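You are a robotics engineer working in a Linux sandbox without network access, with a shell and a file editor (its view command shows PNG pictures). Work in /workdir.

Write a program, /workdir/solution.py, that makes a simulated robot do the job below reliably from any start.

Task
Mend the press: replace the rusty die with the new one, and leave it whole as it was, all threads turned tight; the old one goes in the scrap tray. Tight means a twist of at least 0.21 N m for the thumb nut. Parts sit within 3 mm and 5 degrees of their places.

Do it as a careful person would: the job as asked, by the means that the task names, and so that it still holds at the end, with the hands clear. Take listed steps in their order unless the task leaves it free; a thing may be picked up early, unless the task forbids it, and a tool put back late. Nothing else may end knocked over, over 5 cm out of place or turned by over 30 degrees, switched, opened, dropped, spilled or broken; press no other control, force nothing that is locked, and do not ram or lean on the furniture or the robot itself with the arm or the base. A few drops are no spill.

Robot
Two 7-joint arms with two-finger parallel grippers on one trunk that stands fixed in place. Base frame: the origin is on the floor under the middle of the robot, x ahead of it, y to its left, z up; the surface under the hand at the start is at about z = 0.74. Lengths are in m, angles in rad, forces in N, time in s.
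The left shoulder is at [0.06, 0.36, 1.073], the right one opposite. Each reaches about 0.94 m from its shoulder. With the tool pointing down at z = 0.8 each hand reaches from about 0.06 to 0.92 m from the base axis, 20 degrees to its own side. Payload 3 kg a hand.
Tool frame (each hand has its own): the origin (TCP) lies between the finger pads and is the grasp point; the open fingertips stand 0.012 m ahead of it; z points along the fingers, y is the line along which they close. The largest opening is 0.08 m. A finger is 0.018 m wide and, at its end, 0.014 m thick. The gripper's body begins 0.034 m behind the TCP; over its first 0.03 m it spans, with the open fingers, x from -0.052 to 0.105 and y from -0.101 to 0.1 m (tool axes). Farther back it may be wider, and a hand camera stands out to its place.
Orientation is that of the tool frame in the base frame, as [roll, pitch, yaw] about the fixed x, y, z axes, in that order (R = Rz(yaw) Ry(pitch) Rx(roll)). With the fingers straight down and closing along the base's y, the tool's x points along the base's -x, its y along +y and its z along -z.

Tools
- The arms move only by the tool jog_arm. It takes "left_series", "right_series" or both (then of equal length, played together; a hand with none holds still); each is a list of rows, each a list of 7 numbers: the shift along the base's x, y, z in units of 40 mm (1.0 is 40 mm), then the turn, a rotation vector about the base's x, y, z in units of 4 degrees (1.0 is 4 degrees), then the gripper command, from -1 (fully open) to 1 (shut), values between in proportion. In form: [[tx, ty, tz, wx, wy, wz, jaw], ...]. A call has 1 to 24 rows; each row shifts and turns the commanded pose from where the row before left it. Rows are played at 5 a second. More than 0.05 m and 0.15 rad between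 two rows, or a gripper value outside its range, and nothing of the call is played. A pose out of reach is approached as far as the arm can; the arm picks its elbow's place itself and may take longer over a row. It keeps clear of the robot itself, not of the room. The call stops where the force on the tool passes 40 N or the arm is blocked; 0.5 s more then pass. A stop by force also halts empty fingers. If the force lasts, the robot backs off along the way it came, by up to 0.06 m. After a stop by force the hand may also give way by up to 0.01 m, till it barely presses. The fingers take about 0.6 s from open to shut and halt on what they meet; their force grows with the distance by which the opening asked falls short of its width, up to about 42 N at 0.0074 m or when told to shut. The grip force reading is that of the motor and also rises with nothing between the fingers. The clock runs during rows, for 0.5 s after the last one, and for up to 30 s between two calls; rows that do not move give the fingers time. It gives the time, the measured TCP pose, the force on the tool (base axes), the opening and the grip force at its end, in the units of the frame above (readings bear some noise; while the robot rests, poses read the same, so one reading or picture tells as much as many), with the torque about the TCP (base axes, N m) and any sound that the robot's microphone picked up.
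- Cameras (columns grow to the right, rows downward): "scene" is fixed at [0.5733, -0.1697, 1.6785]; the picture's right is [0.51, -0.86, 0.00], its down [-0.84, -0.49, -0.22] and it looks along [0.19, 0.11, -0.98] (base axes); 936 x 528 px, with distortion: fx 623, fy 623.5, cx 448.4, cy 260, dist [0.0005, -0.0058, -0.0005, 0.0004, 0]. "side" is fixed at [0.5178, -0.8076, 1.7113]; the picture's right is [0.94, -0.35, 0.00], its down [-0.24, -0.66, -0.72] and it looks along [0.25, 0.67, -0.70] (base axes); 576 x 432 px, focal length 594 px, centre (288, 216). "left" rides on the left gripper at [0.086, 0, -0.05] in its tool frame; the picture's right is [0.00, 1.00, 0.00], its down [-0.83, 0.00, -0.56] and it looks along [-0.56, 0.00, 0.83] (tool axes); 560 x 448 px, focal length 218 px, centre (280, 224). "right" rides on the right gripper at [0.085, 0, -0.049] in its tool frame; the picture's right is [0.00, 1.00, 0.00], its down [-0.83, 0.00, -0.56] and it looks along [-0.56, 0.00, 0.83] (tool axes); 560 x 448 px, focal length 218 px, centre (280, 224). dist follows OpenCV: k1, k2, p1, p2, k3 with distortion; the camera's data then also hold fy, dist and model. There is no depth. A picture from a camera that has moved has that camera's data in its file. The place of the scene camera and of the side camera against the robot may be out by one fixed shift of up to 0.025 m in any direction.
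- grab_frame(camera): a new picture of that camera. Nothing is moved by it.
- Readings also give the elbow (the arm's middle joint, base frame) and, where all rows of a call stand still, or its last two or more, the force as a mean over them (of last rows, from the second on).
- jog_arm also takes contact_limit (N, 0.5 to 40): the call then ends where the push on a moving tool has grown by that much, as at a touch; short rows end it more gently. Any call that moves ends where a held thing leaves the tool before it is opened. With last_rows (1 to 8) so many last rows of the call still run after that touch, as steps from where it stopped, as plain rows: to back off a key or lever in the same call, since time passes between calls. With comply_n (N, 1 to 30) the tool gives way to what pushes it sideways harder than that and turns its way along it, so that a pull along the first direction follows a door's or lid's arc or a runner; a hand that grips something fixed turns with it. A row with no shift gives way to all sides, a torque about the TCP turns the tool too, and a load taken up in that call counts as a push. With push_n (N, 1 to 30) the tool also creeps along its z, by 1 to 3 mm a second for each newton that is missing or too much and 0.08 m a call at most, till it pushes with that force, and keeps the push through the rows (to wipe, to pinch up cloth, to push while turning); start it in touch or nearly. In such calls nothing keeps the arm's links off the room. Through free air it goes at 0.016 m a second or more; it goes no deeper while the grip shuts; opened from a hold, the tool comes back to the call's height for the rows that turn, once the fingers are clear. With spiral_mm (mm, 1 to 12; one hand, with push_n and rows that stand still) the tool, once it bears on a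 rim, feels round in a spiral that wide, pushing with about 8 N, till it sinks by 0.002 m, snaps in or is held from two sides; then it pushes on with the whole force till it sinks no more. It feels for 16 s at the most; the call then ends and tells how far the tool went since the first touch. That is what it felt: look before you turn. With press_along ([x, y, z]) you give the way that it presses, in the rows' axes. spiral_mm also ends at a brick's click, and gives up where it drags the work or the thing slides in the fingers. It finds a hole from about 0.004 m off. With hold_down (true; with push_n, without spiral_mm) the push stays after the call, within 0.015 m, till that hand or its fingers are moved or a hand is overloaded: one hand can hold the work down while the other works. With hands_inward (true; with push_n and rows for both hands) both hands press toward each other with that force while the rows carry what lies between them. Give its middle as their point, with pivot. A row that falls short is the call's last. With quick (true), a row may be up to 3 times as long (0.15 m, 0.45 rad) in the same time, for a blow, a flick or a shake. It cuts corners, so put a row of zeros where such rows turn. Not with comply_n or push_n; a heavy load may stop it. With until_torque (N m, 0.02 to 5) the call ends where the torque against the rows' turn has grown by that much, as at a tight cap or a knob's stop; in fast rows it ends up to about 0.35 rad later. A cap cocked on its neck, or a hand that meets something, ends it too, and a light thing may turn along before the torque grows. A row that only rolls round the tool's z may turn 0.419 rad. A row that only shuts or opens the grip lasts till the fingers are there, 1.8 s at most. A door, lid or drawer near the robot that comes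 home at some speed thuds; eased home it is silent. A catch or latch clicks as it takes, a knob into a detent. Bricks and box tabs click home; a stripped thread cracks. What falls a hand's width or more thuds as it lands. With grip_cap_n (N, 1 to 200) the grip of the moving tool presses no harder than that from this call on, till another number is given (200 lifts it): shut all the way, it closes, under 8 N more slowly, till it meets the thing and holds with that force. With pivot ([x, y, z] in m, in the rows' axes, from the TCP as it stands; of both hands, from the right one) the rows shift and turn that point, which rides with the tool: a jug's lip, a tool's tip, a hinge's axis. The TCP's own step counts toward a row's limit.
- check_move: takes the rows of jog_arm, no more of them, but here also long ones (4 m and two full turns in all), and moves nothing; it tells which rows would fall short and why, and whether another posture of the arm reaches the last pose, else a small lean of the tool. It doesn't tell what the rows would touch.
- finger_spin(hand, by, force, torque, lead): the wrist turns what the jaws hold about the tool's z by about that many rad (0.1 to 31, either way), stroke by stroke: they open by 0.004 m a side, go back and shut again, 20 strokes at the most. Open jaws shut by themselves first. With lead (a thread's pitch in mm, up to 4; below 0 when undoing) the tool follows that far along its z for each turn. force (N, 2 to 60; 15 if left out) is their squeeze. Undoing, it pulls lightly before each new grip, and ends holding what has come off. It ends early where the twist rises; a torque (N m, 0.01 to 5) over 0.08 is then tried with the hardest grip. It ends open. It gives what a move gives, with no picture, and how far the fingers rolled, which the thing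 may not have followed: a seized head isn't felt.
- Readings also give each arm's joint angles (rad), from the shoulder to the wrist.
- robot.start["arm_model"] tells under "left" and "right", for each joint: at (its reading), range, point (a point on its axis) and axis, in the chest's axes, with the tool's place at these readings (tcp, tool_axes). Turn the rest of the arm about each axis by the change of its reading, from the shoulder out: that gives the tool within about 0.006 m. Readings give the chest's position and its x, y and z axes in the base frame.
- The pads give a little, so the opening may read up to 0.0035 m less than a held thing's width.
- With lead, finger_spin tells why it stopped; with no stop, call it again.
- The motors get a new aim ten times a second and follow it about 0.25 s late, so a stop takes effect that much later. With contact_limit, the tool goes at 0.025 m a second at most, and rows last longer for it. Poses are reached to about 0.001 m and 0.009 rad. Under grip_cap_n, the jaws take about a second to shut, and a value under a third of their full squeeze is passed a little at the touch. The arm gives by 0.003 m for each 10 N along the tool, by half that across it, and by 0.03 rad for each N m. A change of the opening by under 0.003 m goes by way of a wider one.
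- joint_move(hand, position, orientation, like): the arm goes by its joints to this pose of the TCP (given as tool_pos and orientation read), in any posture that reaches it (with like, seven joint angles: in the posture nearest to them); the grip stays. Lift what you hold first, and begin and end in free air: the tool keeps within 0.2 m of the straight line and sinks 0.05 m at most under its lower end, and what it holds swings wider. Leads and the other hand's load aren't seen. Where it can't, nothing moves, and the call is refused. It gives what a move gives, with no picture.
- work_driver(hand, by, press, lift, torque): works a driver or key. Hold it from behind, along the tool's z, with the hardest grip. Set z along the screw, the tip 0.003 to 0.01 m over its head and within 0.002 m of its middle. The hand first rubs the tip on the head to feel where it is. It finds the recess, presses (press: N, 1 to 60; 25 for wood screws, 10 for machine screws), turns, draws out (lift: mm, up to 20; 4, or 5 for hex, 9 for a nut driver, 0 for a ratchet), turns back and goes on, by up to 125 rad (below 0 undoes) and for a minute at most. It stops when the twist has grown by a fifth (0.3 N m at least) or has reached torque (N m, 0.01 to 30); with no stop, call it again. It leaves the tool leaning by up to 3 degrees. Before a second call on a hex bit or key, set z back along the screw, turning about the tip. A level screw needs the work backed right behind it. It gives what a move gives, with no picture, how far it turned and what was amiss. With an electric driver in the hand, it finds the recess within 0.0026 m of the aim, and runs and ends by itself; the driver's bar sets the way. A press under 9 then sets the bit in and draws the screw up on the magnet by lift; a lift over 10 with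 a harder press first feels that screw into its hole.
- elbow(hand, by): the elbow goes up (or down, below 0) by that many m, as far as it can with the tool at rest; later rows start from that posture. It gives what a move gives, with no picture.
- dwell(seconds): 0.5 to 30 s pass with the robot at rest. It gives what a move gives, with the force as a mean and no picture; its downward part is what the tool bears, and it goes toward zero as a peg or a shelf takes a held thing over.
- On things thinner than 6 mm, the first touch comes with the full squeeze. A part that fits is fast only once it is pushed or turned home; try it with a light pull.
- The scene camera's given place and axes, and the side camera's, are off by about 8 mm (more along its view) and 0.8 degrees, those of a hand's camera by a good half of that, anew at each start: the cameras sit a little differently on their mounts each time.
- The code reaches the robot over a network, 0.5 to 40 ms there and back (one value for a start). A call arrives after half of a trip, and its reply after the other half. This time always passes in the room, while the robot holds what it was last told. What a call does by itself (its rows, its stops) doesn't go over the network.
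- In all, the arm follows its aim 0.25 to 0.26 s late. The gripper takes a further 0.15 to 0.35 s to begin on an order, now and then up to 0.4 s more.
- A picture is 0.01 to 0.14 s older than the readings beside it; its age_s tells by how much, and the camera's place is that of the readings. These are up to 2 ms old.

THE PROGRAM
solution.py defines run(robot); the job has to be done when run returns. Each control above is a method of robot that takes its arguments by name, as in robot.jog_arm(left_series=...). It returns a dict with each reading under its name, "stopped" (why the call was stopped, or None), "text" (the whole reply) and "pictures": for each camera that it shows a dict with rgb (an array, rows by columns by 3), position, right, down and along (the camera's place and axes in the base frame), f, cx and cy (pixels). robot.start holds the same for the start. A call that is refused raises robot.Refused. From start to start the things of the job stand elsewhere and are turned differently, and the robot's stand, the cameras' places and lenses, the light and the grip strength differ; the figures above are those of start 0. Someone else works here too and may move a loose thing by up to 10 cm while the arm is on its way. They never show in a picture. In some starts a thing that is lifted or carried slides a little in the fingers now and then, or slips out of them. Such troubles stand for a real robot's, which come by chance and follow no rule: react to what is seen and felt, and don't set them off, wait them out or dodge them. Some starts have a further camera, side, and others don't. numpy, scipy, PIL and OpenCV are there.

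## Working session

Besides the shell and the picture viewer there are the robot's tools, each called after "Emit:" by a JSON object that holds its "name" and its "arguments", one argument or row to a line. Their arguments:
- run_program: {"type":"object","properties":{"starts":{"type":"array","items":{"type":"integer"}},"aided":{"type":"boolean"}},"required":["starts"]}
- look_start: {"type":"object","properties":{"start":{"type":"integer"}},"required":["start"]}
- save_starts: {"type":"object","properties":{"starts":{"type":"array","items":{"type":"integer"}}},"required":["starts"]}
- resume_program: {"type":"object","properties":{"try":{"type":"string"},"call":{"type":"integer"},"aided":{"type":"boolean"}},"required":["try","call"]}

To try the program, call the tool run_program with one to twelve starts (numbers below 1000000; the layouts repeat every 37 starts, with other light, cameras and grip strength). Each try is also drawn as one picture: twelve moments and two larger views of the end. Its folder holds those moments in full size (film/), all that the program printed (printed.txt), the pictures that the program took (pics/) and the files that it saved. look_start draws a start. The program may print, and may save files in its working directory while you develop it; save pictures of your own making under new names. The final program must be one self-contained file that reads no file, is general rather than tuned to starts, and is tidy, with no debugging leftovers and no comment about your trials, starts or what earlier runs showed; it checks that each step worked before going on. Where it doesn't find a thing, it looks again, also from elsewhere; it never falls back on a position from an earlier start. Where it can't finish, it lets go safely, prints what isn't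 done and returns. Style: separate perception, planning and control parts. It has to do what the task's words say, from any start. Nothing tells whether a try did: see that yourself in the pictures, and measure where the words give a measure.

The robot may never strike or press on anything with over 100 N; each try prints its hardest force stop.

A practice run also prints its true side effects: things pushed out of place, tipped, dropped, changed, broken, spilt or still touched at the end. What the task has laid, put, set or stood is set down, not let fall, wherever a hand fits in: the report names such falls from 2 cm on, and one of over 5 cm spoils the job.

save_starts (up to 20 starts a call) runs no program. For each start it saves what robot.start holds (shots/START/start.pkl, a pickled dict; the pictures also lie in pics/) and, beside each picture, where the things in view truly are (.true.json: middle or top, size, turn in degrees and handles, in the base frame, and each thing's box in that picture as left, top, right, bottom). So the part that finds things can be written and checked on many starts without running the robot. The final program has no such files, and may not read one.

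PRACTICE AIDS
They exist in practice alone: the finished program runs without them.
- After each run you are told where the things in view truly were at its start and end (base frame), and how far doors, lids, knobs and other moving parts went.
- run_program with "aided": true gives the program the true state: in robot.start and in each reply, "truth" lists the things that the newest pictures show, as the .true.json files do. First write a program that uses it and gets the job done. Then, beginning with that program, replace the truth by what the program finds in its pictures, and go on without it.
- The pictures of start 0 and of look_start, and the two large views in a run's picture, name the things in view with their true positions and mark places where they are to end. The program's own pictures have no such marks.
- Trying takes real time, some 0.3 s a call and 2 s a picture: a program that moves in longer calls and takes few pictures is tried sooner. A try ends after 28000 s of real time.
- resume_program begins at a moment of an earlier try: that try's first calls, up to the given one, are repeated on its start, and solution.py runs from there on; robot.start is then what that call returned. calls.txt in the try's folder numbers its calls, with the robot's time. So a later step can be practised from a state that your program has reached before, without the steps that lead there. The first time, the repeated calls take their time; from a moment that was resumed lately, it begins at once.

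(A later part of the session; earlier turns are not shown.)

```bash
cd /workdir && cat src/a_*.py src/b_*.py
```

```text
"""Mend the press: take it apart, scrap the rusty die, fit the new one and screw it together again.

The file has five parts: geometry and the shapes of things, perception (fitting those shapes to the
edges in pictures), planning (reach, clearance, grasps, free places), control (moving one arm), and
the job that strings them together. Lengths are in metres, angles in degrees unless named otherwise.
"""
import functools
import itertools
from dataclasses import dataclass

import cv2
import numpy as np
from scipy import ndimage
from scipy.optimize import least_squares
from scipy.spatial import ConvexHull, cKDTree
from scipy.spatial.transform import Rotation

# ======================================================================================== geometry

UP = np.array([0.0, 0.0, 1.0])
DOWNWARD = np.diag([-1.0, 1.0, -1.0])       # tool axes with the fingers straight down, at yaw 0


def turn(axis, degrees):
    """The rotation about an axis, given as 'x', 'y', 'z' or as a unit vector."""
    axis = np.eye(3)['xyz'.index(axis)] if isinstance(axis, str) else np.asarray(axis)
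    return Rotation.from_rotvec(axis * np.radians(degrees)).as_matrix()


def angle_between(a, b):
    return np.degrees(np.arctan2(np.linalg.norm(np.cross(a, b)), np.dot(a, b)))


def least_turn(a, b):
    """The smallest rotation that takes the direction a to the direction b."""
    axis = np.cross(a, b) + np.cross(a, [3e-10, 1e-10, 2e-10])
    return turn(axis / np.linalg.norm(axis), angle_between(a, b))


def wrapped(degrees, period=360.0):
    return (degrees + period / 2) % period - period / 2


def shrunk(value, by):
    """A value brought nearer to zero by so much, but not past it."""
    return value - np.clip(value, -by, by)


def grid(*axes):
    """All combinations of the values on these axes, one in each row."""
    return np.stack(np.meshgrid(*axes, indexing='ij'), -1).reshape(-1, len(axes))


def spaced(low, high, step):
    """Evenly spaced values from low to high, both included, at most step apart."""
    return np.linspace(low, high, int(np.ceil((high - low) / step - 1e-9)) + 1)


class Pose:
    """A rigid placement: position p and rotation matrix R."""

    def __init__(self, p=(0.0, 0.0, 0.0), R=np.eye(3)):
        self.p, self.R = np.array(p, float), np.array(R, float)

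    def __matmul__(self, other):
        return Pose(self.outward(other.p), self.R @ other.R)

    def inverse(self):
        return Pose(-self.p @ self.R, self.R.T)

    def outward(self, points):
        return np.asarray(points) @ self.R.T + self.p

    def inward(self, points):
        return (np.asarray(points) - self.p) @ self.R

    def shifted(self, shift):
        return Pose(self.p + shift, self.R)

    def raised(self, height):
        return self.shifted(UP * height)

    def nudged(self, twist):
        """Shifted by twist[:3] and turned about its own origin by the rotation vector twist[3:]."""
        return Pose(self.p + twist[:3], Rotation.from_rotvec(twist[3:]).as_matrix() @ self.R)

    @property
    def yaw(self):
        level = least_turn(self.R[:, 2], UP) @ self.R
        return np.degrees(np.arctan2(level[1, 0], level[0, 0]))

    @property
    def tilt(self):
        return angle_between(self.R[:, 2], UP)


EDGE_STEP = 0.002


def segment(a, b):
    """Sample points and tangents along a straight edge."""
    a, b = np.array(a, float), np.array(b, float)
    length = np.linalg.norm(b - a)
    count = int(length / EDGE_STEP)
    share = (np.arange(count)[:, None] + 0.5) / max(count, 1)
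    return np.hstack([a + share * (b - a), np.tile((b - a) / max(length, 1e-9), (count, 1))])


def circle(x, y, z, radius):
    """Sample points and tangents along a level circle."""
    angle = spaced(0, 2 * np.pi, EDGE_STEP / radius)[1:]
    cos, sin = np.cos(angle), np.sin(angle)
    return np.column_stack([x + radius * cos, y + radius * sin, z + 0 * cos, -sin, cos, 0 * cos])


def rectangle(x, y, z):
    """Sample points and tangents along a level rectangle with these x and y ranges."""
    corners = [(x[0], y[0], z), (x[1], y[0], z), (x[1], y[1], z), (x[0], y[1], z)]
    return np.vstack([segment(corners[i - 1], corners[i]) for i in range(4)])


def about(half, middle=0.0):
    return middle - half, middle + half


class Box:
    """A solid box, given by its x, y and z ranges. A plain one shows no edges of its own."""

    def __init__(self, x, y, z, plain=False):
        self.low, self.high = np.sort([x, y, z]).T
        uprights = [segment((a, b, z[0]), (a, b, z[1])) for a in x for b in y]
        self.lines = np.vstack([rectangle(x, y, z[0]), rectangle(x, y, z[1]), *uprights])[:0 if plain else None]

    def edges(self, eye):
        return self.lines

    def span(self, origins, rays, shrink=0.0):
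        """Where rays enter and leave the solid, in multiples of their length."""
        a, b = (self.low + shrink - origins) / rays, (self.high - shrink - origins) / rays
        return np.minimum(a, b).max(-1), np.maximum(a, b).min(-1)

    def distance(self, points):
        out = np.maximum(self.low - points, points - self.high)
        return np.linalg.norm(np.maximum(out, 0), axis=-1) + np.minimum(out.max(-1), 0)

    def surface(self, step):
        points = grid(*(spaced(a, b, step) for a, b in zip(self.low, self.high)))
        return points[self.distance(points) > -1e-6]


class Cylinder:
    """A solid cylinder along z, given by its middle, its radius and its z range."""

    def __init__(self, x, y, radius, z):
        self.middle, self.radius = np.array([x, y]), radius
        self.low, self.high = np.array([x - radius, y - radius, z[0]]), np.array([x + radius, y + radius, z[1]])
        self.lines = np.vstack([circle(x, y, height, radius) for height in z])

    def edges(self, eye):
        away = eye[:2] - self.middle
        half = np.arccos(min(1.0, self.radius / max(np.linalg.norm(away), 1e-9)))
        angles = np.arctan2(away[1], away[0]) + np.array([half, -half])
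        sides = self.middle + self.radius * np.column_stack([np.cos(angles), np.sin(angles)])
        return np.vstack([self.lines, *(segment((*side, self.low[2]), (*side, self.high[2])) for side in sides)])

    def span(self, origins, rays, shrink=0.0):
        start, flat = origins[..., :2] - self.middle, rays[..., :2]
        a, b = (flat * flat).sum(-1), (start * flat).sum(-1)
        root = np.sqrt(np.maximum(b * b - a * ((start * start).sum(-1) - (self.radius - shrink) ** 2), 0))
        foot = (self.low[2] + shrink - origins[..., 2]) / rays[..., 2]
        top = (self.high[2] - shrink - origins[..., 2]) / rays[..., 2]
        return np.maximum((-b - root) / a, np.minimum(foot, top)), np.minimum((root - b) / a, np.maximum(foot, top))

    def distance(self, points):
        out = np.stack([np.linalg.norm(points[..., :2] - self.middle, axis=-1) - self.radius,
                        np.maximum(self.low[2] - points[..., 2], points[..., 2] - self.high[2])], -1)
        return np.linalg.norm(np.maximum(out, 0), axis=-1) + np.minimum(out.max(-1), 0)

    def surface(self, step):
        angles = spaced(0, 2 * np.pi, step / self.radius)[1:]
        wall = grid([self.radius], angles, spaced(self.low[2], self.high[2], step))
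        ends = grid(spaced(0, self.radius, step)[:-1], angles[::2], [self.low[2], self.high[2]])
        radius, angle, height = np.vstack([wall, ends]).T
        return np.column_stack([self.middle[0] + radius * np.cos(angle), self.middle[1] + radius * np.sin(angle),
                                height])


class Shape:
    """A union of solids, with further lines on them: marks (holes, labels, chamfers) and faint ones (ribs, folds)."""

    def __init__(self, solids, marks=(), ribs=()):
        self.solids, self.marks, self.ribs = solids, list(marks), list(ribs)
        self.low = np.min([solid.low for solid in solids], 0)
        self.high = np.max([solid.high for solid in solids], 0)

    def edges(self, eye, ribbed=False):
        """Points and tangents of the edges that an eye at this place sees."""
        lines = np.vstack([solid.edges(eye) for solid in self.solids] + self.marks + self.ribs * ribbed)
        rays = eye - lines[:, :3] + 1e-9
        across = np.linalg.norm(np.cross(lines[:, 3:], rays), axis=1) / np.linalg.norm(rays, axis=1)
        seen = across > 0.35
        for solid in self.solids:
            enter, leave = solid.span(lines[:, :3], rays, 0.0003)
            seen &= np.maximum(enter, 0) >= np.minimum(leave, 1)
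        return lines[seen]

    def distance(self, points):
        return np.min([solid.distance(points) for solid in self.solids], 0)

    @functools.cache
    def surface(self, step):
        points = np.vstack([solid.surface(step) for solid in self.solids])
        return points[self.distance(points) > -0.0005]


# ------------------------------------------------------------------- the shapes of the job's things
# The press, the tray and the block have their origin on the bench under their middle, the loose
# parts have it in their middle. All are long along their own y.

POST_Y = 0.058
THREAD_PITCH = 0.00125
NUT_WIDTH = 0.03


def nut_solids(y, z):
    """The knurled wheel of a thumb nut, and the collar on which it stands."""
    return [Cylinder(0, y, 0.0148, (z - 0.003, z + 0.007)), Cylinder(0, y, 0.009, (z - 0.007, z - 0.003))]


def bridge_solids(z):
    """The bridge's plate, the ram with its cap, the punch and the two bushes."""
    return [Box(about(0.021), about(0.076), (z - 0.011, z + 0.001)), Cylinder(0, 0, 0.0134, (z + 0.001, z + 0.0276)),
            Cylinder(0, 0, 0.006, (z + 0.03, z + 0.033)), Box(about(0.0035), about(0.015), (z - 0.029, z - 0.011)),
            *(Cylinder(0, y, 0.013, (z - 0.033, z - 0.011)) for y in about(POST_Y))]


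def frame_solids(outer, inner, z):
    """Four plain walls between an outer and an inner rectangle, each given by its half sizes."""
    return [wall for side in (-1, 1) for wall in (
        Box((side * inner[0], side * outer[0]), about(outer[1]), z, plain=True),
        Box(about(outer[0]), (side * inner[1], side * outer[1]), z, plain=True))]


def press_shape(assembled):
    """The fixed part of the press, alone or with its bridge, nuts and die in place."""
    solids = [Box(about(0.05), about(0.1), (0, 0.012)), *frame_solids((0.026, 0.036), (0.015, 0.022), (0.012, 0.0215))]
    marks = [rectangle((-0.045, -0.033), about(0.0355), 0.012), Box(about(0.026), about(0.036), (0.012, 0.0215)).lines]
    for y in about(POST_Y):
        solids += [Cylinder(0, y, 0.013, (0.012, 0.034)), Cylinder(0, y, 0.006, (0.034, 0.064)),
                   Cylinder(0, y, 0.004, (0.064, 0.0845)), *nut_solids(y, 0.075) * assembled]
    if assembled:
        return Shape(solids + [Box(about(0.013), about(0.02), (0.0215, 0.039)), *bridge_solids(0.067)], marks)
    return Shape(solids, marks + [rectangle(about(0.0135), about(0.0205), 0.02)])


def die_shape():
    """A block with a chamfered groove along its top."""
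    jaws = [Box((side * 0.004, side * 0.013), about(0.02), (0.0045, 0.0135), plain=True) for side in (-1, 1)]
    profile = [(0.004, 0.0045), (0.004, 0.011), (0.0065, 0.0135), (0.013, 0.0135), (0.013, 0.0045)]
    marks = []
    for side in (-1, 1):
        marks += [segment((side * x, -0.02, z), (side * x, 0.02, z)) for x, z in profile[:-1]]
        marks += [segment((side * a[0], y, a[1]), (side * b[0], y, b[1]))
                  for a, b in zip(profile, profile[1:]) for y in about(0.02)]
    return Shape([Box(about(0.013), about(0.02), (-0.0135, 0.0045)), *jaws], marks)


def tray_shape():
    floor = Box(about(0.055), about(0.08), (0, 0.004), plain=True)
    return Shape([floor, *frame_solids((0.055, 0.08), (0.052, 0.077), (0, 0.032))],
                 [rectangle(about(0.055), about(0.08), z) for z in (0, 0.032)],
                 [Box(about(0.0518), about(0.0768), (0.004, 0.032)).lines])


@functools.cache
def hand_shape(opening):
    """The gripper with its camera and wrist, in the tool frame, at an opening given in whole mm."""
    gap = opening / 2000
    fingers = [Box(about(half), (side * gap, side * (gap + thick)), z, plain=True) for side in (-1, 1)
               for half, thick, z in ((0.009, 0.0145, (0, 0.012)), (0.009, 0.018, (-0.012, 0)),
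                                      (0.0105, 0.027, (-0.034, -0.012)))]
    return Shape(fingers + [Box(x, y, z, plain=True) for x, y, z in (
        (about(0.021), about(0.102), (-0.05, -0.034)), (about(0.032), about(0.102), (-0.11, -0.05)),
        ((-0.054, -0.028), about(0.018), (-0.092, -0.045)), (about(0.055), about(0.055), (-0.25, -0.11)),
        ((0.03, 0.08), about(0.016), (-0.11, -0.07)), ((0.074, 0.119), about(0.017), (-0.092, -0.048)))])


BARE_PRESS, WHOLE_PRESS = press_shape(False), press_shape(True)
DIE, TRAY = die_shape(), tray_shape()
BRIDGE = Shape(bridge_solids(0), [circle(0, y, z, 0.0065) for y in about(POST_Y) for z in (0.001, -0.033)])
NUT = Shape(nut_solids(0, 0), [circle(0, 0, z, 0.0042) for z in about(0.007)],
            [segment(*turn('z', yaw).dot([[0.0148] * 2, [0, 0], [-0.003, 0.007]]).T) for yaw in range(0, 360, 5)])
BLOCK = Shape([Box(about(0.035), about(0.045), (0, 0.018))])


@dataclass(eq=False)
class Thing:
    """Something on the bench, with the pose in which it was last known (None if it is not)."""
    name: str
    shape: Shape
    pose: Pose = None


@dataclass(eq=False)
class Grip:
    """A way to hold a part: the line along which the fingers close, the width there, the height in the part
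    at which that line lies, and how far behind it the grasp point stays."""
    across: np.ndarray
    width: float
    height: float
    back: float


@dataclass(eq=False)
class Part(Thing):
    """A loose part: its place in the press, the ways it can lie (upright first) and be held (the last only as a
    makeshift), and the turns after which it looks nearly the same."""
    seat: Pose = None
    rests: tuple = (np.eye(3),)
    grips: tuple = ()
    twins: tuple = ()
    rusty: bool = False
    sure: bool = False          # whether the pose is good enough to act on without a closer look

    def like(self, pose, reference):
        """Of the poses that look the same as this one, the one nearest to the reference rotation."""
        if self.shape is NUT:
            return Pose(pose.p, least_turn(reference[:, 2], pose.R[:, 2]) @ reference)
        return Pose(pose.p, max((pose.R, pose.R @ turn('z', 180)), key=lambda R: np.trace(reference.T @ R)))

    def gap(self, a, b):
        """The distance and the angle between two poses of the part."""
        turned = Rotation.from_matrix(self.like(a, b.R).R @ b.R.T)
        return np.linalg.norm(a.p - b.p), np.degrees(turned.magnitude())


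def new_parts():
    """The two nuts, the bridge, the rusty die and the new die."""
    x, y = np.eye(3)[:2]
    nuts = [Part(f'{side} thumb nut', NUT, seat=Pose((0, post, 0.075)),
                 rests=(np.eye(3), turn('x', 90), turn('x', 180)), twins=(Pose((0, 0, 0.004), turn('x', 180)),),
                 grips=(*(Grip(turn('z', yaw) @ x, NUT_WIDTH, 0, 0.0085) for yaw in range(0, 180, 15)),
                        Grip(UP, 0.014, 0, 0.0085)))
            for side, post in zip(('right', 'left'), about(POST_Y))]
    bridge = Part('bridge', BRIDGE, seat=Pose((0, 0, 0.067)),
                  rests=(*(turn('y', tilt) for tilt in (0, 72, 90, 106)), turn('x', 153)),
                  grips=(Grip(x, 0.042, -0.005, 0.009), Grip(y, 0.027, 0.018, 0.004)))
    dies = [Part(name, DIE, seat=Pose((0, 0, 0.0255)), rests=(np.eye(3), turn('y', 90), turn('x', 90), turn('y', 180)),
                 grips=(Grip(x, 0.026, 0, 0.0125), Grip(y, 0.04, 0, 0.0125)), rusty=rusty,
                 twins=tuple(Pose(R=turn('y', angle)) for angle in (90, 180, 270)))
            for name, rusty in (('rusty die', True), ('new die', False))]
    return nuts, bridge, *dies


# ====================================================================================== perception

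GOOD_MATCH, FAIR_MATCH, POOR_MATCH = 0.43, 0.33, 0.26
BATCH = 500                 # how many poses are worked on at once
ALL_WAYS = np.eye(6)
ON_A_PLANE = ALL_WAYS[:, [0, 1, 5]]
SIGHT_LINES = np.array([[np.sqrt(1 - z * z) * np.cos(2.39996 * i), np.sqrt(1 - z * z) * np.sin(2.39996 * i), z]
                        for i, z in enumerate(np.linspace(-0.997, 0.997, 300))], np.float32)


class Mount:
    """By how much a camera is off its reported pose: in its own axes, and together with the arm that carries it."""

    def __init__(self, own=Pose(), carrier=(0.0, 0.0, 0.0)):
        self.own, self.carrier = own, np.array(carrier)

    def correct(self, reported):
        return (reported @ self.own).shifted(self.carrier)


class View:
    """One picture as a pinhole view: where its edges are, and what stands in front of them."""

    def __init__(self, picture, mount, hand=None):
        self.focal = np.array([picture['f'], picture.get('fy', picture['f'])])
        self.centre = np.array([picture['cx'], picture['cy']]) - 0.5
        rgb = np.ascontiguousarray(picture['rgb'])
        if picture.get('dist') is not None:
            lens = np.array([[self.focal[0], 0, self.centre[0]], [0, self.focal[1], self.centre[1]], [0, 0, 1]])
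            maps = cv2.initUndistortRectifyMap(lens, np.array(picture['dist'], float), None, lens,
                                               rgb.shape[1::-1], cv2.CV_32FC1)
            rgb = cv2.remap(rgb, *maps, cv2.INTER_CUBIC, borderMode=cv2.BORDER_REPLICATE)
        self.raw, self.gain = rgb, np.float32(135 / np.percentile(rgb[::2, ::2], 60, axis=(0, 1)).clip(1))
        self.size = np.array(rgb.shape[1::-1])
        axes = np.column_stack([picture['right'], picture['down'], picture['along']])
        self.reported = Pose(picture['position'], Rotation.from_matrix(axes).as_matrix())
        self.eye = mount.correct(self.reported)
        self.hand = hand
        self.slopes, self.faint = self.structure(0.8)
        self.trust = np.ones(self.size[::-1], np.float32)       # how much an edge counts at each pixel
        self.cover([])

    @property
    def rgb(self):
        """The colours, balanced so that the bench top, which fills most of each picture, is a light grey."""
        return self.raw * self.gain

    def structure(self, blur):
        """The products xx, yy and xy of the colour slopes, and the squared slope below which an edge is faint."""
        smooth = cv2.GaussianBlur(self.rgb, (0, 0), blur)
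        dx, dy = (cv2.Sobel(smooth, -1, *order, scale=(blur + 0.6) / 11.2) for order in ((1, 0), (0, 1)))
        slopes = np.dstack([(a * b).sum(-1) for a, b in ((dx, dx), (dy, dy), (dx, dy))])
        return slopes, 9 * max(1.0, float(np.percentile(slopes[..., 0] + slopes[..., 1], 35)))

    def project(self, points):
        """Pixels and depths of points given in the base frame."""
        local = self.eye.inward(points)
        return local[..., :2] / np.maximum(local[..., 2:], 1e-4) * self.focal + self.centre, local[..., 2]

    def rays(self, low, high):
        """The lines of sight, in the camera's axes, of the pixels from one corner to another."""
        columns, rows = np.meshgrid(*((np.arange(low[k], high[k]) - self.centre[k]) / self.focal[k] for k in (0, 1)))
        return np.dstack([columns, rows, np.ones_like(rows)])

    def cover(self, things):
        """Takes note of known things: what they hide, and which edges are theirs."""
        self.depth = np.full(self.size[::-1], np.inf, np.float32)
        self.taken = np.zeros(self.size[::-1], np.uint8)
        self.fields = {}
        for thing in things:
            self.render(thing.shape.solids, thing.pose)
        for thing in things:
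            self.taken[self.cells(self.outline(thing.shape, thing.pose, ribbed=True)[1])] = 1
        self.taken = cv2.dilate(self.taken, np.ones((5, 5), np.uint8))
        if self.hand:
            self.render(self.hand.shape.solids[:8], self.hand.pose)
        self.depth = cv2.erode(self.depth, np.ones((3, 3), np.uint8))
        self.depth[:3], self.depth[-3:], self.depth[:, :3], self.depth[:, -3:] = 0, 0, 0, 0

    def render(self, solids, pose):
        for solid in solids:
            pixels = self.project(pose.outward(grid(*zip(solid.low, solid.high))))[0]
            low, high = (np.clip(bound, 0, self.size).astype(int) for bound in (pixels.min(0), pixels.max(0) + 2))
            rays = self.rays(low, high) @ (self.eye.R.T @ pose.R) + 1e-9
            enter, leave = solid.span(pose.inward(self.eye.p), rays)
            patch = self.depth[low[1]:high[1], low[0]:high[0]]
            np.minimum(patch, np.where((enter < leave) & (enter > 0), enter, np.inf), out=patch, casting='unsafe')

    def cells(self, pixels):
        """The row and column indices nearest to these pixels."""
        columns, rows = np.moveaxis(np.clip(pixels + 0.5, 0, self.size - 1).astype(np.int32), -1, 0)
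        return rows, columns

    def sees(self, points, slack=0.003):
        pixels, depth = self.project(points)
        return (depth > 0.02) & (depth < self.depth[self.cells(pixels)] + slack)

    def outline(self, shape, pose, ribbed=False):
        """The visible edge points of a shape: in space, in the picture, and their normals there."""
        lines = shape.edges(pose.inward(self.eye.p), ribbed)
        lines = lines[self.sees(pose.outward(lines[:, :3]))]
        points = pose.outward(lines[:, :3])
        pixels = self.project(points)[0]
        along = self.project(points + lines[:, 3:] @ pose.R.T * 1e-4)[0] - pixels
        return points, pixels, along[:, ::-1] * [-1, 1] / np.linalg.norm(along, axis=1, keepdims=True)

    def nearest_edges(self, pixels, normals, reach):
        """For each point, the offset along its normal to an edge that runs the same way, and how clear that is."""
        offsets = spaced(-reach - 0.25, reach + 0.25, 0.25)
        probes = (pixels[:, None] + offsets[:, None] * normals[:, None]).astype(np.float32)
        xx, yy, xy = np.moveaxis(cv2.remap(self.slopes, probes, None, cv2.INTER_LINEAR), -1, 0)
        x, y = normals.T[..., None]
        across, total = np.abs(xx * x * x + yy * y * y + 2 * xy * x * y), xx + yy
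        peak = (across[:, 1:-1] >= across[:, :-2]) & (across[:, 1:-1] > across[:, 2:])
        clear = peak * np.maximum((3 * across - 2 * total) / (total + self.faint), 0)[:, 1:-1]
        best = (clear * across[:, 1:-1] ** 0.25 * np.exp(-(offsets[1:-1] / reach) ** 2)).argmax(1)
        return offsets[1:-1][best], clear[np.arange(len(best)), best]

    def crests(self):
        """The pixels on which edges run, with the normals of those edges and how clear they are."""
        xx, yy, xy = np.moveaxis(self.slopes, -1, 0)
        angle, strength = 0.5 * np.arctan2(2 * xy, xx - yy), xx + yy
        pixels, normals = np.dstack(np.meshgrid(*map(np.arange, self.size))), np.dstack([np.cos(angle), np.sin(angle)])
        beside = [cv2.remap(strength, (pixels + way * normals).astype(np.float32), None, cv2.INTER_LINEAR)
                  for way in (-1, 1)]
        crest = strength > np.maximum(np.maximum(*beside), self.faint)
        return pixels[crest], normals[crest], strength[crest] / (strength[crest] + 4 * self.faint)

    def direction_field(self, distance, grain):
        """Edge directions (as doubled angles) at a grain given in m, without the edges of known things."""
        blur = round(max(0.8, 0.6 * grain * self.focal[0] / distance), 1)
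        if blur not in self.fields:
            slopes, faint = self.structure(blur)
            xx, yy, xy = np.moveaxis(slopes, -1, 0)
            field = np.dstack([yy - xx, -2 * xy]) / (xx + yy + faint)[..., None]
            self.fields[blur] = (field * (self.trust * (1 - 0.7 * self.taken))[..., None]).astype(np.float32)
        return self.fields[blur]


@functools.cache
def templates(shape):
    """For each line of sight, an even choice of the shape's visible edge points and tangents."""
    count = 48 if np.linalg.norm(shape.high - shape.low) < 0.1 else 128
    chosen = []
    for sight in SIGHT_LINES:
        lines = shape.edges(sight * 0.4)
        chosen.append(lines[np.linspace(0, len(lines) - 1, count).astype(int)])
    return np.array(chosen, np.float32)


def rough_scores(shape, places, rotations, views, grain):
    """How well the edges in the views run along the shape's outline, for many poses at once."""
    total, weight = np.zeros(len(places)), np.full(len(places), 0.15 + 0.1 * len(views))
    for view in views:
        field = view.direction_field(np.linalg.norm(places.mean(0) - view.eye.p), grain)
        for start in range(0, len(places), BATCH):
            batch = slice(start, start + BATCH)
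            origin = view.eye.inward(places[batch]).astype(np.float32)[:, None]
            axes = (rotations[batch].transpose(0, 2, 1) @ view.eye.R).astype(np.float32)
            lines = templates(shape)[((axes * origin).sum(-1) @ SIGHT_LINES.T).argmin(1)]
            points, tangents = lines[..., :3] @ axes + origin, lines[..., 3:] @ axes
            depth = np.maximum(points[..., 2], 1e-4)
            x, y = points[..., 0] / depth, points[..., 1] / depth
            cells = view.cells(np.dstack([x, y]) * view.focal.astype(np.float32) + view.centre.astype(np.float32))
            seen = (depth > 0.02) & (depth < view.depth[cells] + 0.004)
            tx, ty = tangents[..., 0] - x * tangents[..., 2], tangents[..., 1] - y * tangents[..., 2]
            found = field[cells]
            match = (found[..., 0] * (tx * tx - ty * ty) + found[..., 1] * 2 * tx * ty) / (tx * tx + ty * ty + 1e-6)
            total[batch] += (match * seen).mean(1)
            weight[batch] += 0.9 * seen.mean(1)
    return total / weight


def refine(shape, pose, views, ways=ALL_WAYS, reaches=(4, 3, 3, 2, 2, 1.5, 1.5)):
    """Moves a pose, in the given ways only, until the shape's outline lies on the edges in the views."""
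    damping = ways.T @ np.diag([3e4] * 3 + [30.0] * 3) @ ways
    for reach in reaches:
        normal_matrix, pull = damping.copy(), np.zeros(ways.shape[1])
        for view in views:
            points, pixels, normals = view.outline(shape, pose)
            if len(points) == 0:
                continue
            offsets, clear = view.nearest_edges(pixels, normals, reach)
            local = view.eye.inward(points)
            sideways = normals * view.focal / local[:, 2:]
            slope = np.column_stack([sideways, -(sideways * local[:, :2]).sum(1) / local[:, 2]]) @ view.eye.R.T
            jacobian = np.hstack([slope, np.cross(points - pose.p, slope)]) @ ways
            weights = clear / (1 + (2.5 * offsets / reach) ** 2)
            normal_matrix += jacobian.T @ (jacobian * weights[:, None])
            pull += jacobian.T @ (weights * offsets)
        pose = pose.nudged(ways @ np.linalg.solve(normal_matrix, pull))
    return pose


def agreement(shape, pose, views):
    """The share, from 0 to 1, of the shape's outline that lies on clear edges in the views, whichever way it runs."""
    found, expected, whole = np.zeros((len(views), 2, 2)), np.zeros((len(views), 2, 2)), 1
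    for k, view in enumerate(views):
        _, pixels, normals = view.outline(shape, pose)
        whole += len(shape.edges(pose.inward(view.eye.p)))
        if len(pixels):
            offsets, clear = view.nearest_edges(pixels, normals, 2.0)
            weights = clear * np.exp(-0.5 * (offsets / 1.2) ** 2) * view.trust[view.cells(pixels)]
            telling = normals * (1 - 0.7 * view.taken[view.cells(pixels)])[:, None]
            found[k], expected[k] = telling.T @ (normals * weights[:, None]), telling.T @ normals
    found, expected = (np.sqrt(np.abs(np.linalg.det(sums))).sum() for sums in (found, expected))
    return found / max(expected + 6, 0.18 * whole)


def coverage(shape, pose, views):
    """The share, from 0 to 1, of the edges in and close round the shape's picture that its outline accounts for."""
    total, count = 0.0, 12.0
    for view in views:
        points, pixels, normals = view.outline(shape, pose, ribbed=True)
        if len(pixels) < 10:
            continue
        depth = view.project(points)[1].mean()
        margin, gap = view.focal[0] / depth * np.array([0.004, EDGE_STEP])
        spots, ways, clear = view.crests
        near = np.flatnonzero(((spots > pixels.min(0) - margin) & (spots < pixels.max(0) + margin)).all(1))
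        sides, cells = ConvexHull(pixels, qhull_options='QJ').equations, view.cells(spots[near])
        near = near[((spots[near] @ sides[:, :2].T + sides[:, 2]).max(1) < margin)
                    & (view.taken[cells] == 0) & (view.depth[cells] > depth - 0.01)]
        distances, nearest = cKDTree(pixels).query(spots[near], 4)
        offsets = ((spots[near, None] - pixels[nearest]) * normals[nearest]).sum(-1)
        along = (np.abs((ways[near, None] * normals[nearest]).sum(-1)) > 0.85) & (distances < gap + 1.5)
        total += (clear[near] * (along * np.exp(-0.5 * (offsets / 1.3) ** 2)).max(1, initial=0)).sum()
        count += clear[near].sum()
    return total / count


@dataclass
class Match:
    """A pose with its score, and the score of the best clearly different pose at the same place."""
    pose: Pose
    score: float
    rival: float = 0.0


def rated(shape, pose, views):
    """A pose with a score that is high only if outline and picture each account for the other."""
    return Match(pose, np.sqrt(agreement(shape, pose, views) * coverage(shape, pose, views)))


def best_of(matches):
    return max(matches, key=lambda match: match.score)
```

```bash
cd /workdir && cat src/c_*.py
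```

```text
def yawed(rest, step, span=360):
    return Rotation.from_euler('z', np.arange(-span / 2, span / 2, step)[:, None], degrees=True).as_matrix() @ rest


def all_pairs(places, rotations):
    return np.repeat(places, len(rotations), 0), np.tile(rotations, (len(places), 1, 1))


def leaders(scores, places, rotations, count, near=0.008):
    """The indices of the best poses, leaving out those that are close to a better one."""
    order = np.argsort(-scores)[:5000]
    picks = []
    while len(order) and len(picks) < count:
        picks.append(order[0])
        alike = np.abs((rotations[order] * rotations[order[0]]).sum(1)).min(1) > 0.95
        order = order[~alike | (np.linalg.norm(places[order] - places[order[0]], axis=1) > near)]
    return picks


def find_level(shape, views, places, rotations, grain, ways=ON_A_PLANE):
    """The best match of a large shape that stands level at one of these places, turned in one of these ways."""
    places, rotations = all_pairs(places, rotations)
    picks = leaders(rough_scores(shape, places, rotations, views, grain), places, rotations, 4, 3 * grain)
    poses = [refine(shape, Pose(places[k], rotations[k]), views, ways, (7, 6, 4, 4, 3, 3, 2, 2, 1.5, 1.5, 1.5))
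             for k in picks]
    return best_of(Match(pose, agreement(shape, pose, views)) for pose in poses)


def tinted(view, places, test, radius):
    """Those places round which most of the picture passes the colour test."""
    size = max(3, int(2 * radius * view.focal[0] / np.linalg.norm(places.mean(0) - view.eye.p)))
    share = cv2.blur(test(*np.moveaxis(view.rgb, -1, 0)).astype(np.float32), (size, size))
    return places[(share[view.cells(view.project(places)[0])] > 0.55) & view.sees(places)]


def is_dark(red, green, blue):
    return red + green + blue < 320


def is_red(red, green, blue):
    return red > 1.2 * green + 2


def calibrate(sightings, press):
    """From the press as each view shows it: the true pose of the press, and how each camera sits on its mount."""
    cameras = sorted({camera for camera, _, _ in sightings})
    on_hand, fixed = np.repeat([0.005, 0.01, 0.0007], 3), np.repeat([0.02, 0.015, 0.0007], 3)
    slack = np.concatenate([on_hand if camera in ('left', 'right') else fixed for camera in cameras])
    seen = []
    for camera, view, pose in sightings:
        points, pixels, _ = view.outline(WHOLE_PRESS, pose)
        seen.append((camera, view, pose.inward(points[::12]), pixels[::12]))

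    def unpack(values):
        mounts = [Mount(Pose().nudged(off[:6]), off[6:]) for off in values[4:].reshape(-1, 9)]
        return press.nudged(np.r_[values[:3], 0, 0, values[3]]), dict(zip(cameras, mounts))

    def misfit(values):
        pose, mounts = unpack(values)
        errors = [values[4:] / slack]
        for camera, view, points, pixels in seen:
            local = mounts[camera].correct(view.reported).inward(pose.outward(points))
            errors.append((local[:, :2] / local[:, 2:] * view.focal + view.centre - pixels).ravel())
        return np.concatenate(errors)

    solution = least_squares(misfit, np.zeros(4 + len(slack)), x_scale=0.01)
    return *unpack(solution.x), np.sqrt(np.mean(solution.fun[len(slack):] ** 2))


def measure(views, rough):
    """The pose of the press and the cameras' mounts from named views of it, or None if these do not agree."""
    places = rough.p + grid(*[spaced(-0.04, 0.04, 0.005)] * 2, [-0.008, 0, 0.008])
    matches = [find_level(WHOLE_PRESS, [view], places, yawed(rough.R, 2, 10), 0.004, ALL_WAYS) for _, view in views]
    for _ in range(3):
        sightings = [(*named, match.pose) for named, match in zip(views, matches) if match.score > GOOD_MATCH]
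        if not sightings:
            return None
        press, mounts, misfit = calibrate(sightings, rough)
        for camera, view in views:
            view.eye = mounts.get(camera, Mount()).correct(view.reported)
        poses = [refine(WHOLE_PRESS, press, [view]) for _, view in views]
        matches = [Match(pose, agreement(WHOLE_PRESS, pose, [view])) for pose, (_, view) in zip(poses, views)]
    fewest = min(sum(camera == side for camera, _, _ in sightings) for side in ('left', 'right'))
    return (press, mounts) if fewest >= 3 and misfit < 1.0 else None


class Relief:
    """The heights of the bench and of the known things on it, within a box of places."""
    STEP = 0.002

    def __init__(self, things, surface, places):
        self.holds, self.level = surface.holds, surface.level
        self.corner = places[:, :2].min(0) - 0.1
        axes = [np.arange(low, high, self.STEP) for low, high in zip(self.corner, places[:, :2].max(0) + 0.1)]
        sky = grid(*axes, [self.level + 1.0])
        self.heights = np.full([len(axis) for axis in axes], self.level)
        for thing in things:
            heights = np.full(len(sky), self.level)
            near = np.flatnonzero(np.abs(sky[:, :2] - thing.pose.p[:2]).max(1) < 0.12)
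            for solid in thing.shape.solids:
                enter, leave = solid.span(thing.pose.inward(sky[near]), -UP @ thing.pose.R + 1e-9, 0.0005)
                heights[near] = np.maximum(heights[near], (enter < leave) * (self.level + 1.0005 - enter))
            trim = 9 if thing.shape is BRIDGE else 2        # a part can lie a little way under the bridge's plate
            self.heights = np.maximum(self.heights, ndimage.minimum_filter(heights.reshape(self.heights.shape), trim))

    def lower(self, shape, places, rotations):
        """The places at which the shape, let down from above, first touches."""
        hull = shape.surface(0.013).astype(np.float32)
        places = np.array(places)
        for start in range(0, len(places), BATCH):
            batch = slice(start, start + BATCH)
            offsets = hull @ rotations[batch].transpose(0, 2, 1).astype(np.float32)
            cells = (offsets[..., :2] + (places[batch, None, :2] - self.corner).astype(np.float32)) / self.STEP + 0.5
            cells = np.clip(cells.astype(np.int32), 0, np.array(self.heights.shape) - 1)
            places[batch, 2] = (self.heights[cells[..., 0], cells[..., 1]] - offsets[..., 2]).max(1)
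        return places


def busyness(places, views, radius, on_things):
    """The share of unexplained edges round each place, on the bare bench only or also on the known things."""
    total, voters = np.zeros(len(places)), np.full(len(places), 0.3)
    for view in views:
        distance = np.linalg.norm(places.mean(0) - view.eye.p)
        edges = np.linalg.norm(view.direction_field(distance, 0.003), axis=-1) > 0.45
        edges &= on_things | ~ndimage.binary_dilation(np.isfinite(view.depth), iterations=3)
        size = max(3, int(2 * radius * view.focal[0] / distance))
        share = cv2.blur(edges.astype(np.float32), (size, size))[view.cells(view.project(places)[0])]
        seen = view.sees(places, 0.05 if on_things else 0.01)
        total, voters = total + seen * np.log(share + 0.02), voters + seen
    return np.exp((total + 0.3 * np.log(0.02)) / voters)


def looks_rusty(shape, pose, views):
    """Whether the faces that a shape in this pose shows are red-brown."""
    points, red = pose.outward(0.8 * shape.surface(0.006)), []
    for view in views:
        colours = view.rgb[view.cells(view.project(points[view.sees(points, 0.0)])[0])]
        red += list(is_red(*colours.T))
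    return len(red) > 0 and np.mean(red) > 0.4


def home_in(shape, places, rotations, views, relief, wobble, population, count):
    """The best poses on the relief among those given and ever finer variations of them, turned by about the wobble."""
    random = np.random.default_rng(0)
    for spread, kept in ((1.0, 20), (0.6, 20), (0.35, 10), (0.2, 5), (0.0, 1)):
        places = relief.lower(shape, places, rotations)
        scores = rough_scores(shape, places, rotations, views, max(0.0015, 0.003 * spread)) - ~relief.holds(places)
        picks = leaders(scores, places, rotations, kept * count, 0.002 + 0.004 * spread)
        if spread:
            picks = np.resize(picks, population)
            turns = Rotation.from_rotvec(random.normal(0, spread, (population, 3)) * wobble, degrees=True)
            places = places[picks] + random.normal(0, 0.004 * spread, (population, 3))
            rotations = turns.as_matrix() @ rotations[picks]
    return [Pose(places[k], rotations[k]) for k in picks]


def plausibility(shape, pose, others, level):
    """How likely a shape is to lean in this pose: touching one of the other things, and sunk into nothing."""
    points = pose.outward(shape.surface(0.003))
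    gap = min(thing.shape.distance(thing.pose.inward(points)).min() for thing in others)
    return 0.5 if min(gap, points[:, 2].min() - level) < -0.003 else 0.95 if gap < 0.002 else 0.85


def ways_to_lie(part):
    """For each side on which a part can lie, the rotations to try."""
    step = 6 if part.shape is BRIDGE else 12
    upright_span = step if part.shape is NUT else 180
    return [yawed(rest, step, 360 if abs(rest[2, 2]) < 1 else upright_span) for rest in part.rests]


def peaks(places, scores, count, taken=()):
    """The places taken and so many more with the highest scores, all well apart."""
    picks = list(taken)
    for _ in range(count):
        free = np.all([np.linalg.norm(places - pick, axis=1) > 0.025 for pick in picks] + [scores > 0.05], 0)
        picks += [places[free][scores[free].argmax()]] if free.any() else []
    return picks


def likely_places(part, places, views, relief, count):
    """A few places at which the views show anything new on the bench, and a few with something like the part."""
    picks = peaks(places, busyness(places, views, 0.02, False), count)
    places = places[busyness(places, views, 0.022, True) > 0.1][::3 if part.shape is BRIDGE else 1]
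    if len(places):
        places, rotations = all_pairs(places, np.vstack(ways_to_lie(part)))
        scores = rough_scores(part.shape, relief.lower(part.shape, places, rotations), rotations, views, 0.003)
        picks = peaks(places, scores, count, picks)
    return picks


def lying_matches(part, place, views, relief):
    """Matches of a part that lies on one of its sides close to a place."""
    shape, far = part.shape, 0.028 if part.shape is BRIDGE else 0.012
    places = place + grid(*[spaced(-far, far, 0.004)] * 2, [0])
    poses = [pose for rotations in ways_to_lie(part)
             for pose in home_in(shape, *all_pairs(places, rotations), views, relief, [0, 0, 6], 600, 2)]
    matches = [rated(shape, refine(shape, pose, views, ON_A_PLANE), views) for pose in poses]
    for twin in [best_of(matches).pose @ twin for twin in part.twins]:
        pose = Pose(relief.lower(shape, [twin.p], twin.R[None])[0], twin.R)
        matches.append(rated(shape, refine(shape, pose, views, ON_A_PLANE), views))
    return matches


def leaning_matches(part, starts, views, relief, others):
    """Matches of a part that leans in some way, sought round these poses; they count for less than lying ones."""
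    shape = part.shape
    starts = np.array([pose.p for pose in starts]), np.array([pose.R for pose in starts])
    poses = home_in(shape, *starts, views, relief, [20, 20, 15], 12000 if shape is DIE else 5000, 8)
    matches = [rated(shape, refine(shape, pose, views), views) for pose in poses]
    matches += [rated(shape, refine(shape, best_of(matches).pose @ twin, views), views) for twin in part.twins]
    return [Match(match.pose, match.score * plausibility(shape, match.pose, others, relief.level)) for match in matches]


def recognise(part, views, others, surface, places, seats=(), count=1):
    """The best matches of a part that lies or leans at one of these places, or is in one of the seats."""
    if not surface.holds(places).any():
        return []
    for view in views:
        view.cover(others)
        surface.discount_clutter(view)
    shape, relief = part.shape, Relief(others, surface, places)
    groups = [lying_matches(part, place, views, relief)
              for place in likely_places(part, places[surface.holds(places)], views, relief, count + 1)]
    if seats:
        groups.append([rated(shape, refine(shape, seat, views, ALL_WAYS[:, :3]), views) for seat in seats])
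    matches = [match for group in groups for match in group]
    for rank, group in enumerate(groups):
        if rank == 0 or best_of(group).score > 0.7 * best_of(matches).score:
            matches += leaning_matches(part, [match.pose for match in group], views, relief, others)
    matches = sorted((match for match in matches if surface.holds(match.pose.p)), key=lambda match: -match.score)
    best = []
    for match in matches:
        if (all(np.linalg.norm(match.pose.p - other.pose.p) > 0.03 for other in best)
                and (shape is not DIE or part.rusty == looks_rusty(DIE, match.pose, views))):
            gaps = [(other.score, *part.gap(other.pose, match.pose)) for other in matches]
            match.rival = max([score for score, distance, angle in gaps if distance < 0.03 and angle > 25], default=0.0)
            best.append(match)
    return best[:count]


def find_held(part, view, held):
    """The pose of a held part in the tool frame, sought round the one believed; it can slide along the pads."""
    tool = view.hand.pose
    view.cover([])
    slides = grid(spaced(-0.014, 0.014, 0.002), [-0.001, 0, 0.001], spaced(-0.006, 0.016, 0.002))
    pitches = Rotation.from_euler('y', spaced(-40, 40, 4)[:, None], degrees=True).as_matrix()
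    places, rotations = all_pairs(tool.outward(held.p + slides), tool.R @ pitches @ held.R)
    scores = rough_scores(part.shape, places, rotations, [view], 0.0015)
    scores -= 0.1 * np.linalg.norm(rotations - tool.R @ held.R, axis=(1, 2))
    ways = np.kron(np.eye(2), tool.R)[:, [0, 1, 2, 4]]
    starts = [tool @ held] + [Pose(places[k], rotations[k]) for k in leaders(scores, places, rotations, 8, 0.003)]
    matches = [rated(part.shape, refine(part.shape, start, [view], ways), [view]) for start in starts]
    best = matches[0] if matches[0].score > 0.93 * best_of(matches).score else best_of(matches)
    found = part.like(tool.inverse() @ best.pose, held.R)
    shift, pitch = found.p - held.p, Rotation.from_matrix(found.R @ held.R.T).as_rotvec(degrees=True)[1]
    sight = held.p - tool.inward(view.eye.p)
    sight /= np.linalg.norm(sight)
    # One picture tells depth and pitch only roughly: within that doubt, take the part to have slid straight down.
    depth = np.clip(shift[0] / sight[0], -0.0025, 0.0025)
    return Match(Pose(found.p - sight * depth, turn('y', shrunk(pitch, 1.5)) @ held.R), best.score)


class Surface:
    """Which parts of the bench top are bare, and where tall clutter stands, from views of all of it."""
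    STEP = 0.005
    X, Y = np.arange(0.4, 1.2, STEP), np.arange(-0.7, 0.7, STEP)

    def __init__(self, views, press, things):
        self.level = press.p[2]
        places = grid(self.X, self.Y, [self.level])
        pictured, bare, known = np.any([self.read(view, places, press, things) for view in views], 0)
        known = ndimage.binary_dilation(known, iterations=3)
        on_bench = np.cumsum(bare, 0) > 0
        tall, wide = (ndimage.binary_opening(on_bench & pictured & ~bare & ~known, np.ones((n, n))) for n in (11, 17))
        tall &= wide | ~ndimage.binary_propagation(wide, mask=tall)     # a small thing by a wide one is no part of it
        inside = ndimage.distance_transform_edt(tall).ravel() * self.STEP
        rim = (inside > 0) & (inside < 0.11)
        self.clutter = places[rim] + np.outer(2.2 * inside[rim], UP)
        self.room = ndimage.distance_transform_edt(bare | known) * self.STEP
        self.inland = ndimage.distance_transform_edt(on_bench) * self.STEP
        self.plain = np.pad((on_bench & ~tall)[1:-1, 1:-1], 1)
        self.open = ndimage.binary_erosion(on_bench, iterations=3) & ~ndimage.binary_erosion(tall, iterations=3)

    def read(self, view, places, press, things):
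        """Which places a view shows, which of them as smooth bench top, and which are behind known things."""
        view.cover(things)
        cells = view.cells(view.project(places)[0])
        pictured = view.sees(places)
        known = ~pictured & view.sees(places, 0.03)
        smooth = view.slopes[..., :2].sum(-1) < 1.7 * view.faint
        regions = ndimage.label(ndimage.binary_erosion(smooth))[0][cells] * pictured
        ring = (np.linalg.norm(places - press.p, axis=1) < 0.2) & (regions > 0)
        bare = np.zeros(len(places), bool)
        if ring.any():
            bare = regions == np.bincount(regions[ring]).argmax()
            ratio = np.log((view.rgb[cells] + 1) / np.median(view.rgb[cells][bare & ring] + 1, 0))
            bare &= (np.ptp(ratio, axis=1) < 0.15) & (np.abs(ratio.mean(1)) < 0.45)
        return np.reshape([pictured, bare, known], (3, len(self.X), -1))

    def cells(self, points):
        cells = np.round((points[..., :2] - [self.X[0], self.Y[0]]) / self.STEP).astype(int)
        return tuple(np.moveaxis(np.clip(cells, 0, np.array(self.room.shape) - 1), -1, 0))

    def discount_clutter(self, view):
        """Makes the edges that a view shows on clutter or off the bench count for less."""
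        rays = view.rays((0, 0), view.size) @ view.eye.R.T
        places = view.eye.p + rays * (self.level - view.eye.p[2]) / np.minimum(rays[..., 2:], -1e-6)
        view.trust[~self.plain[self.cells(places)]] = 0.5

    def room_at(self, points):
        """How far the bench is bare round these points."""
        return self.room[self.cells(points)]

    def inland_at(self, points):
        """How far these points are from the edge of the bench."""
        return self.inland[self.cells(points)]

    def holds(self, places):
        """Which of these places are on the bench and outside the clutter."""
        return self.open[self.cells(places)]
```

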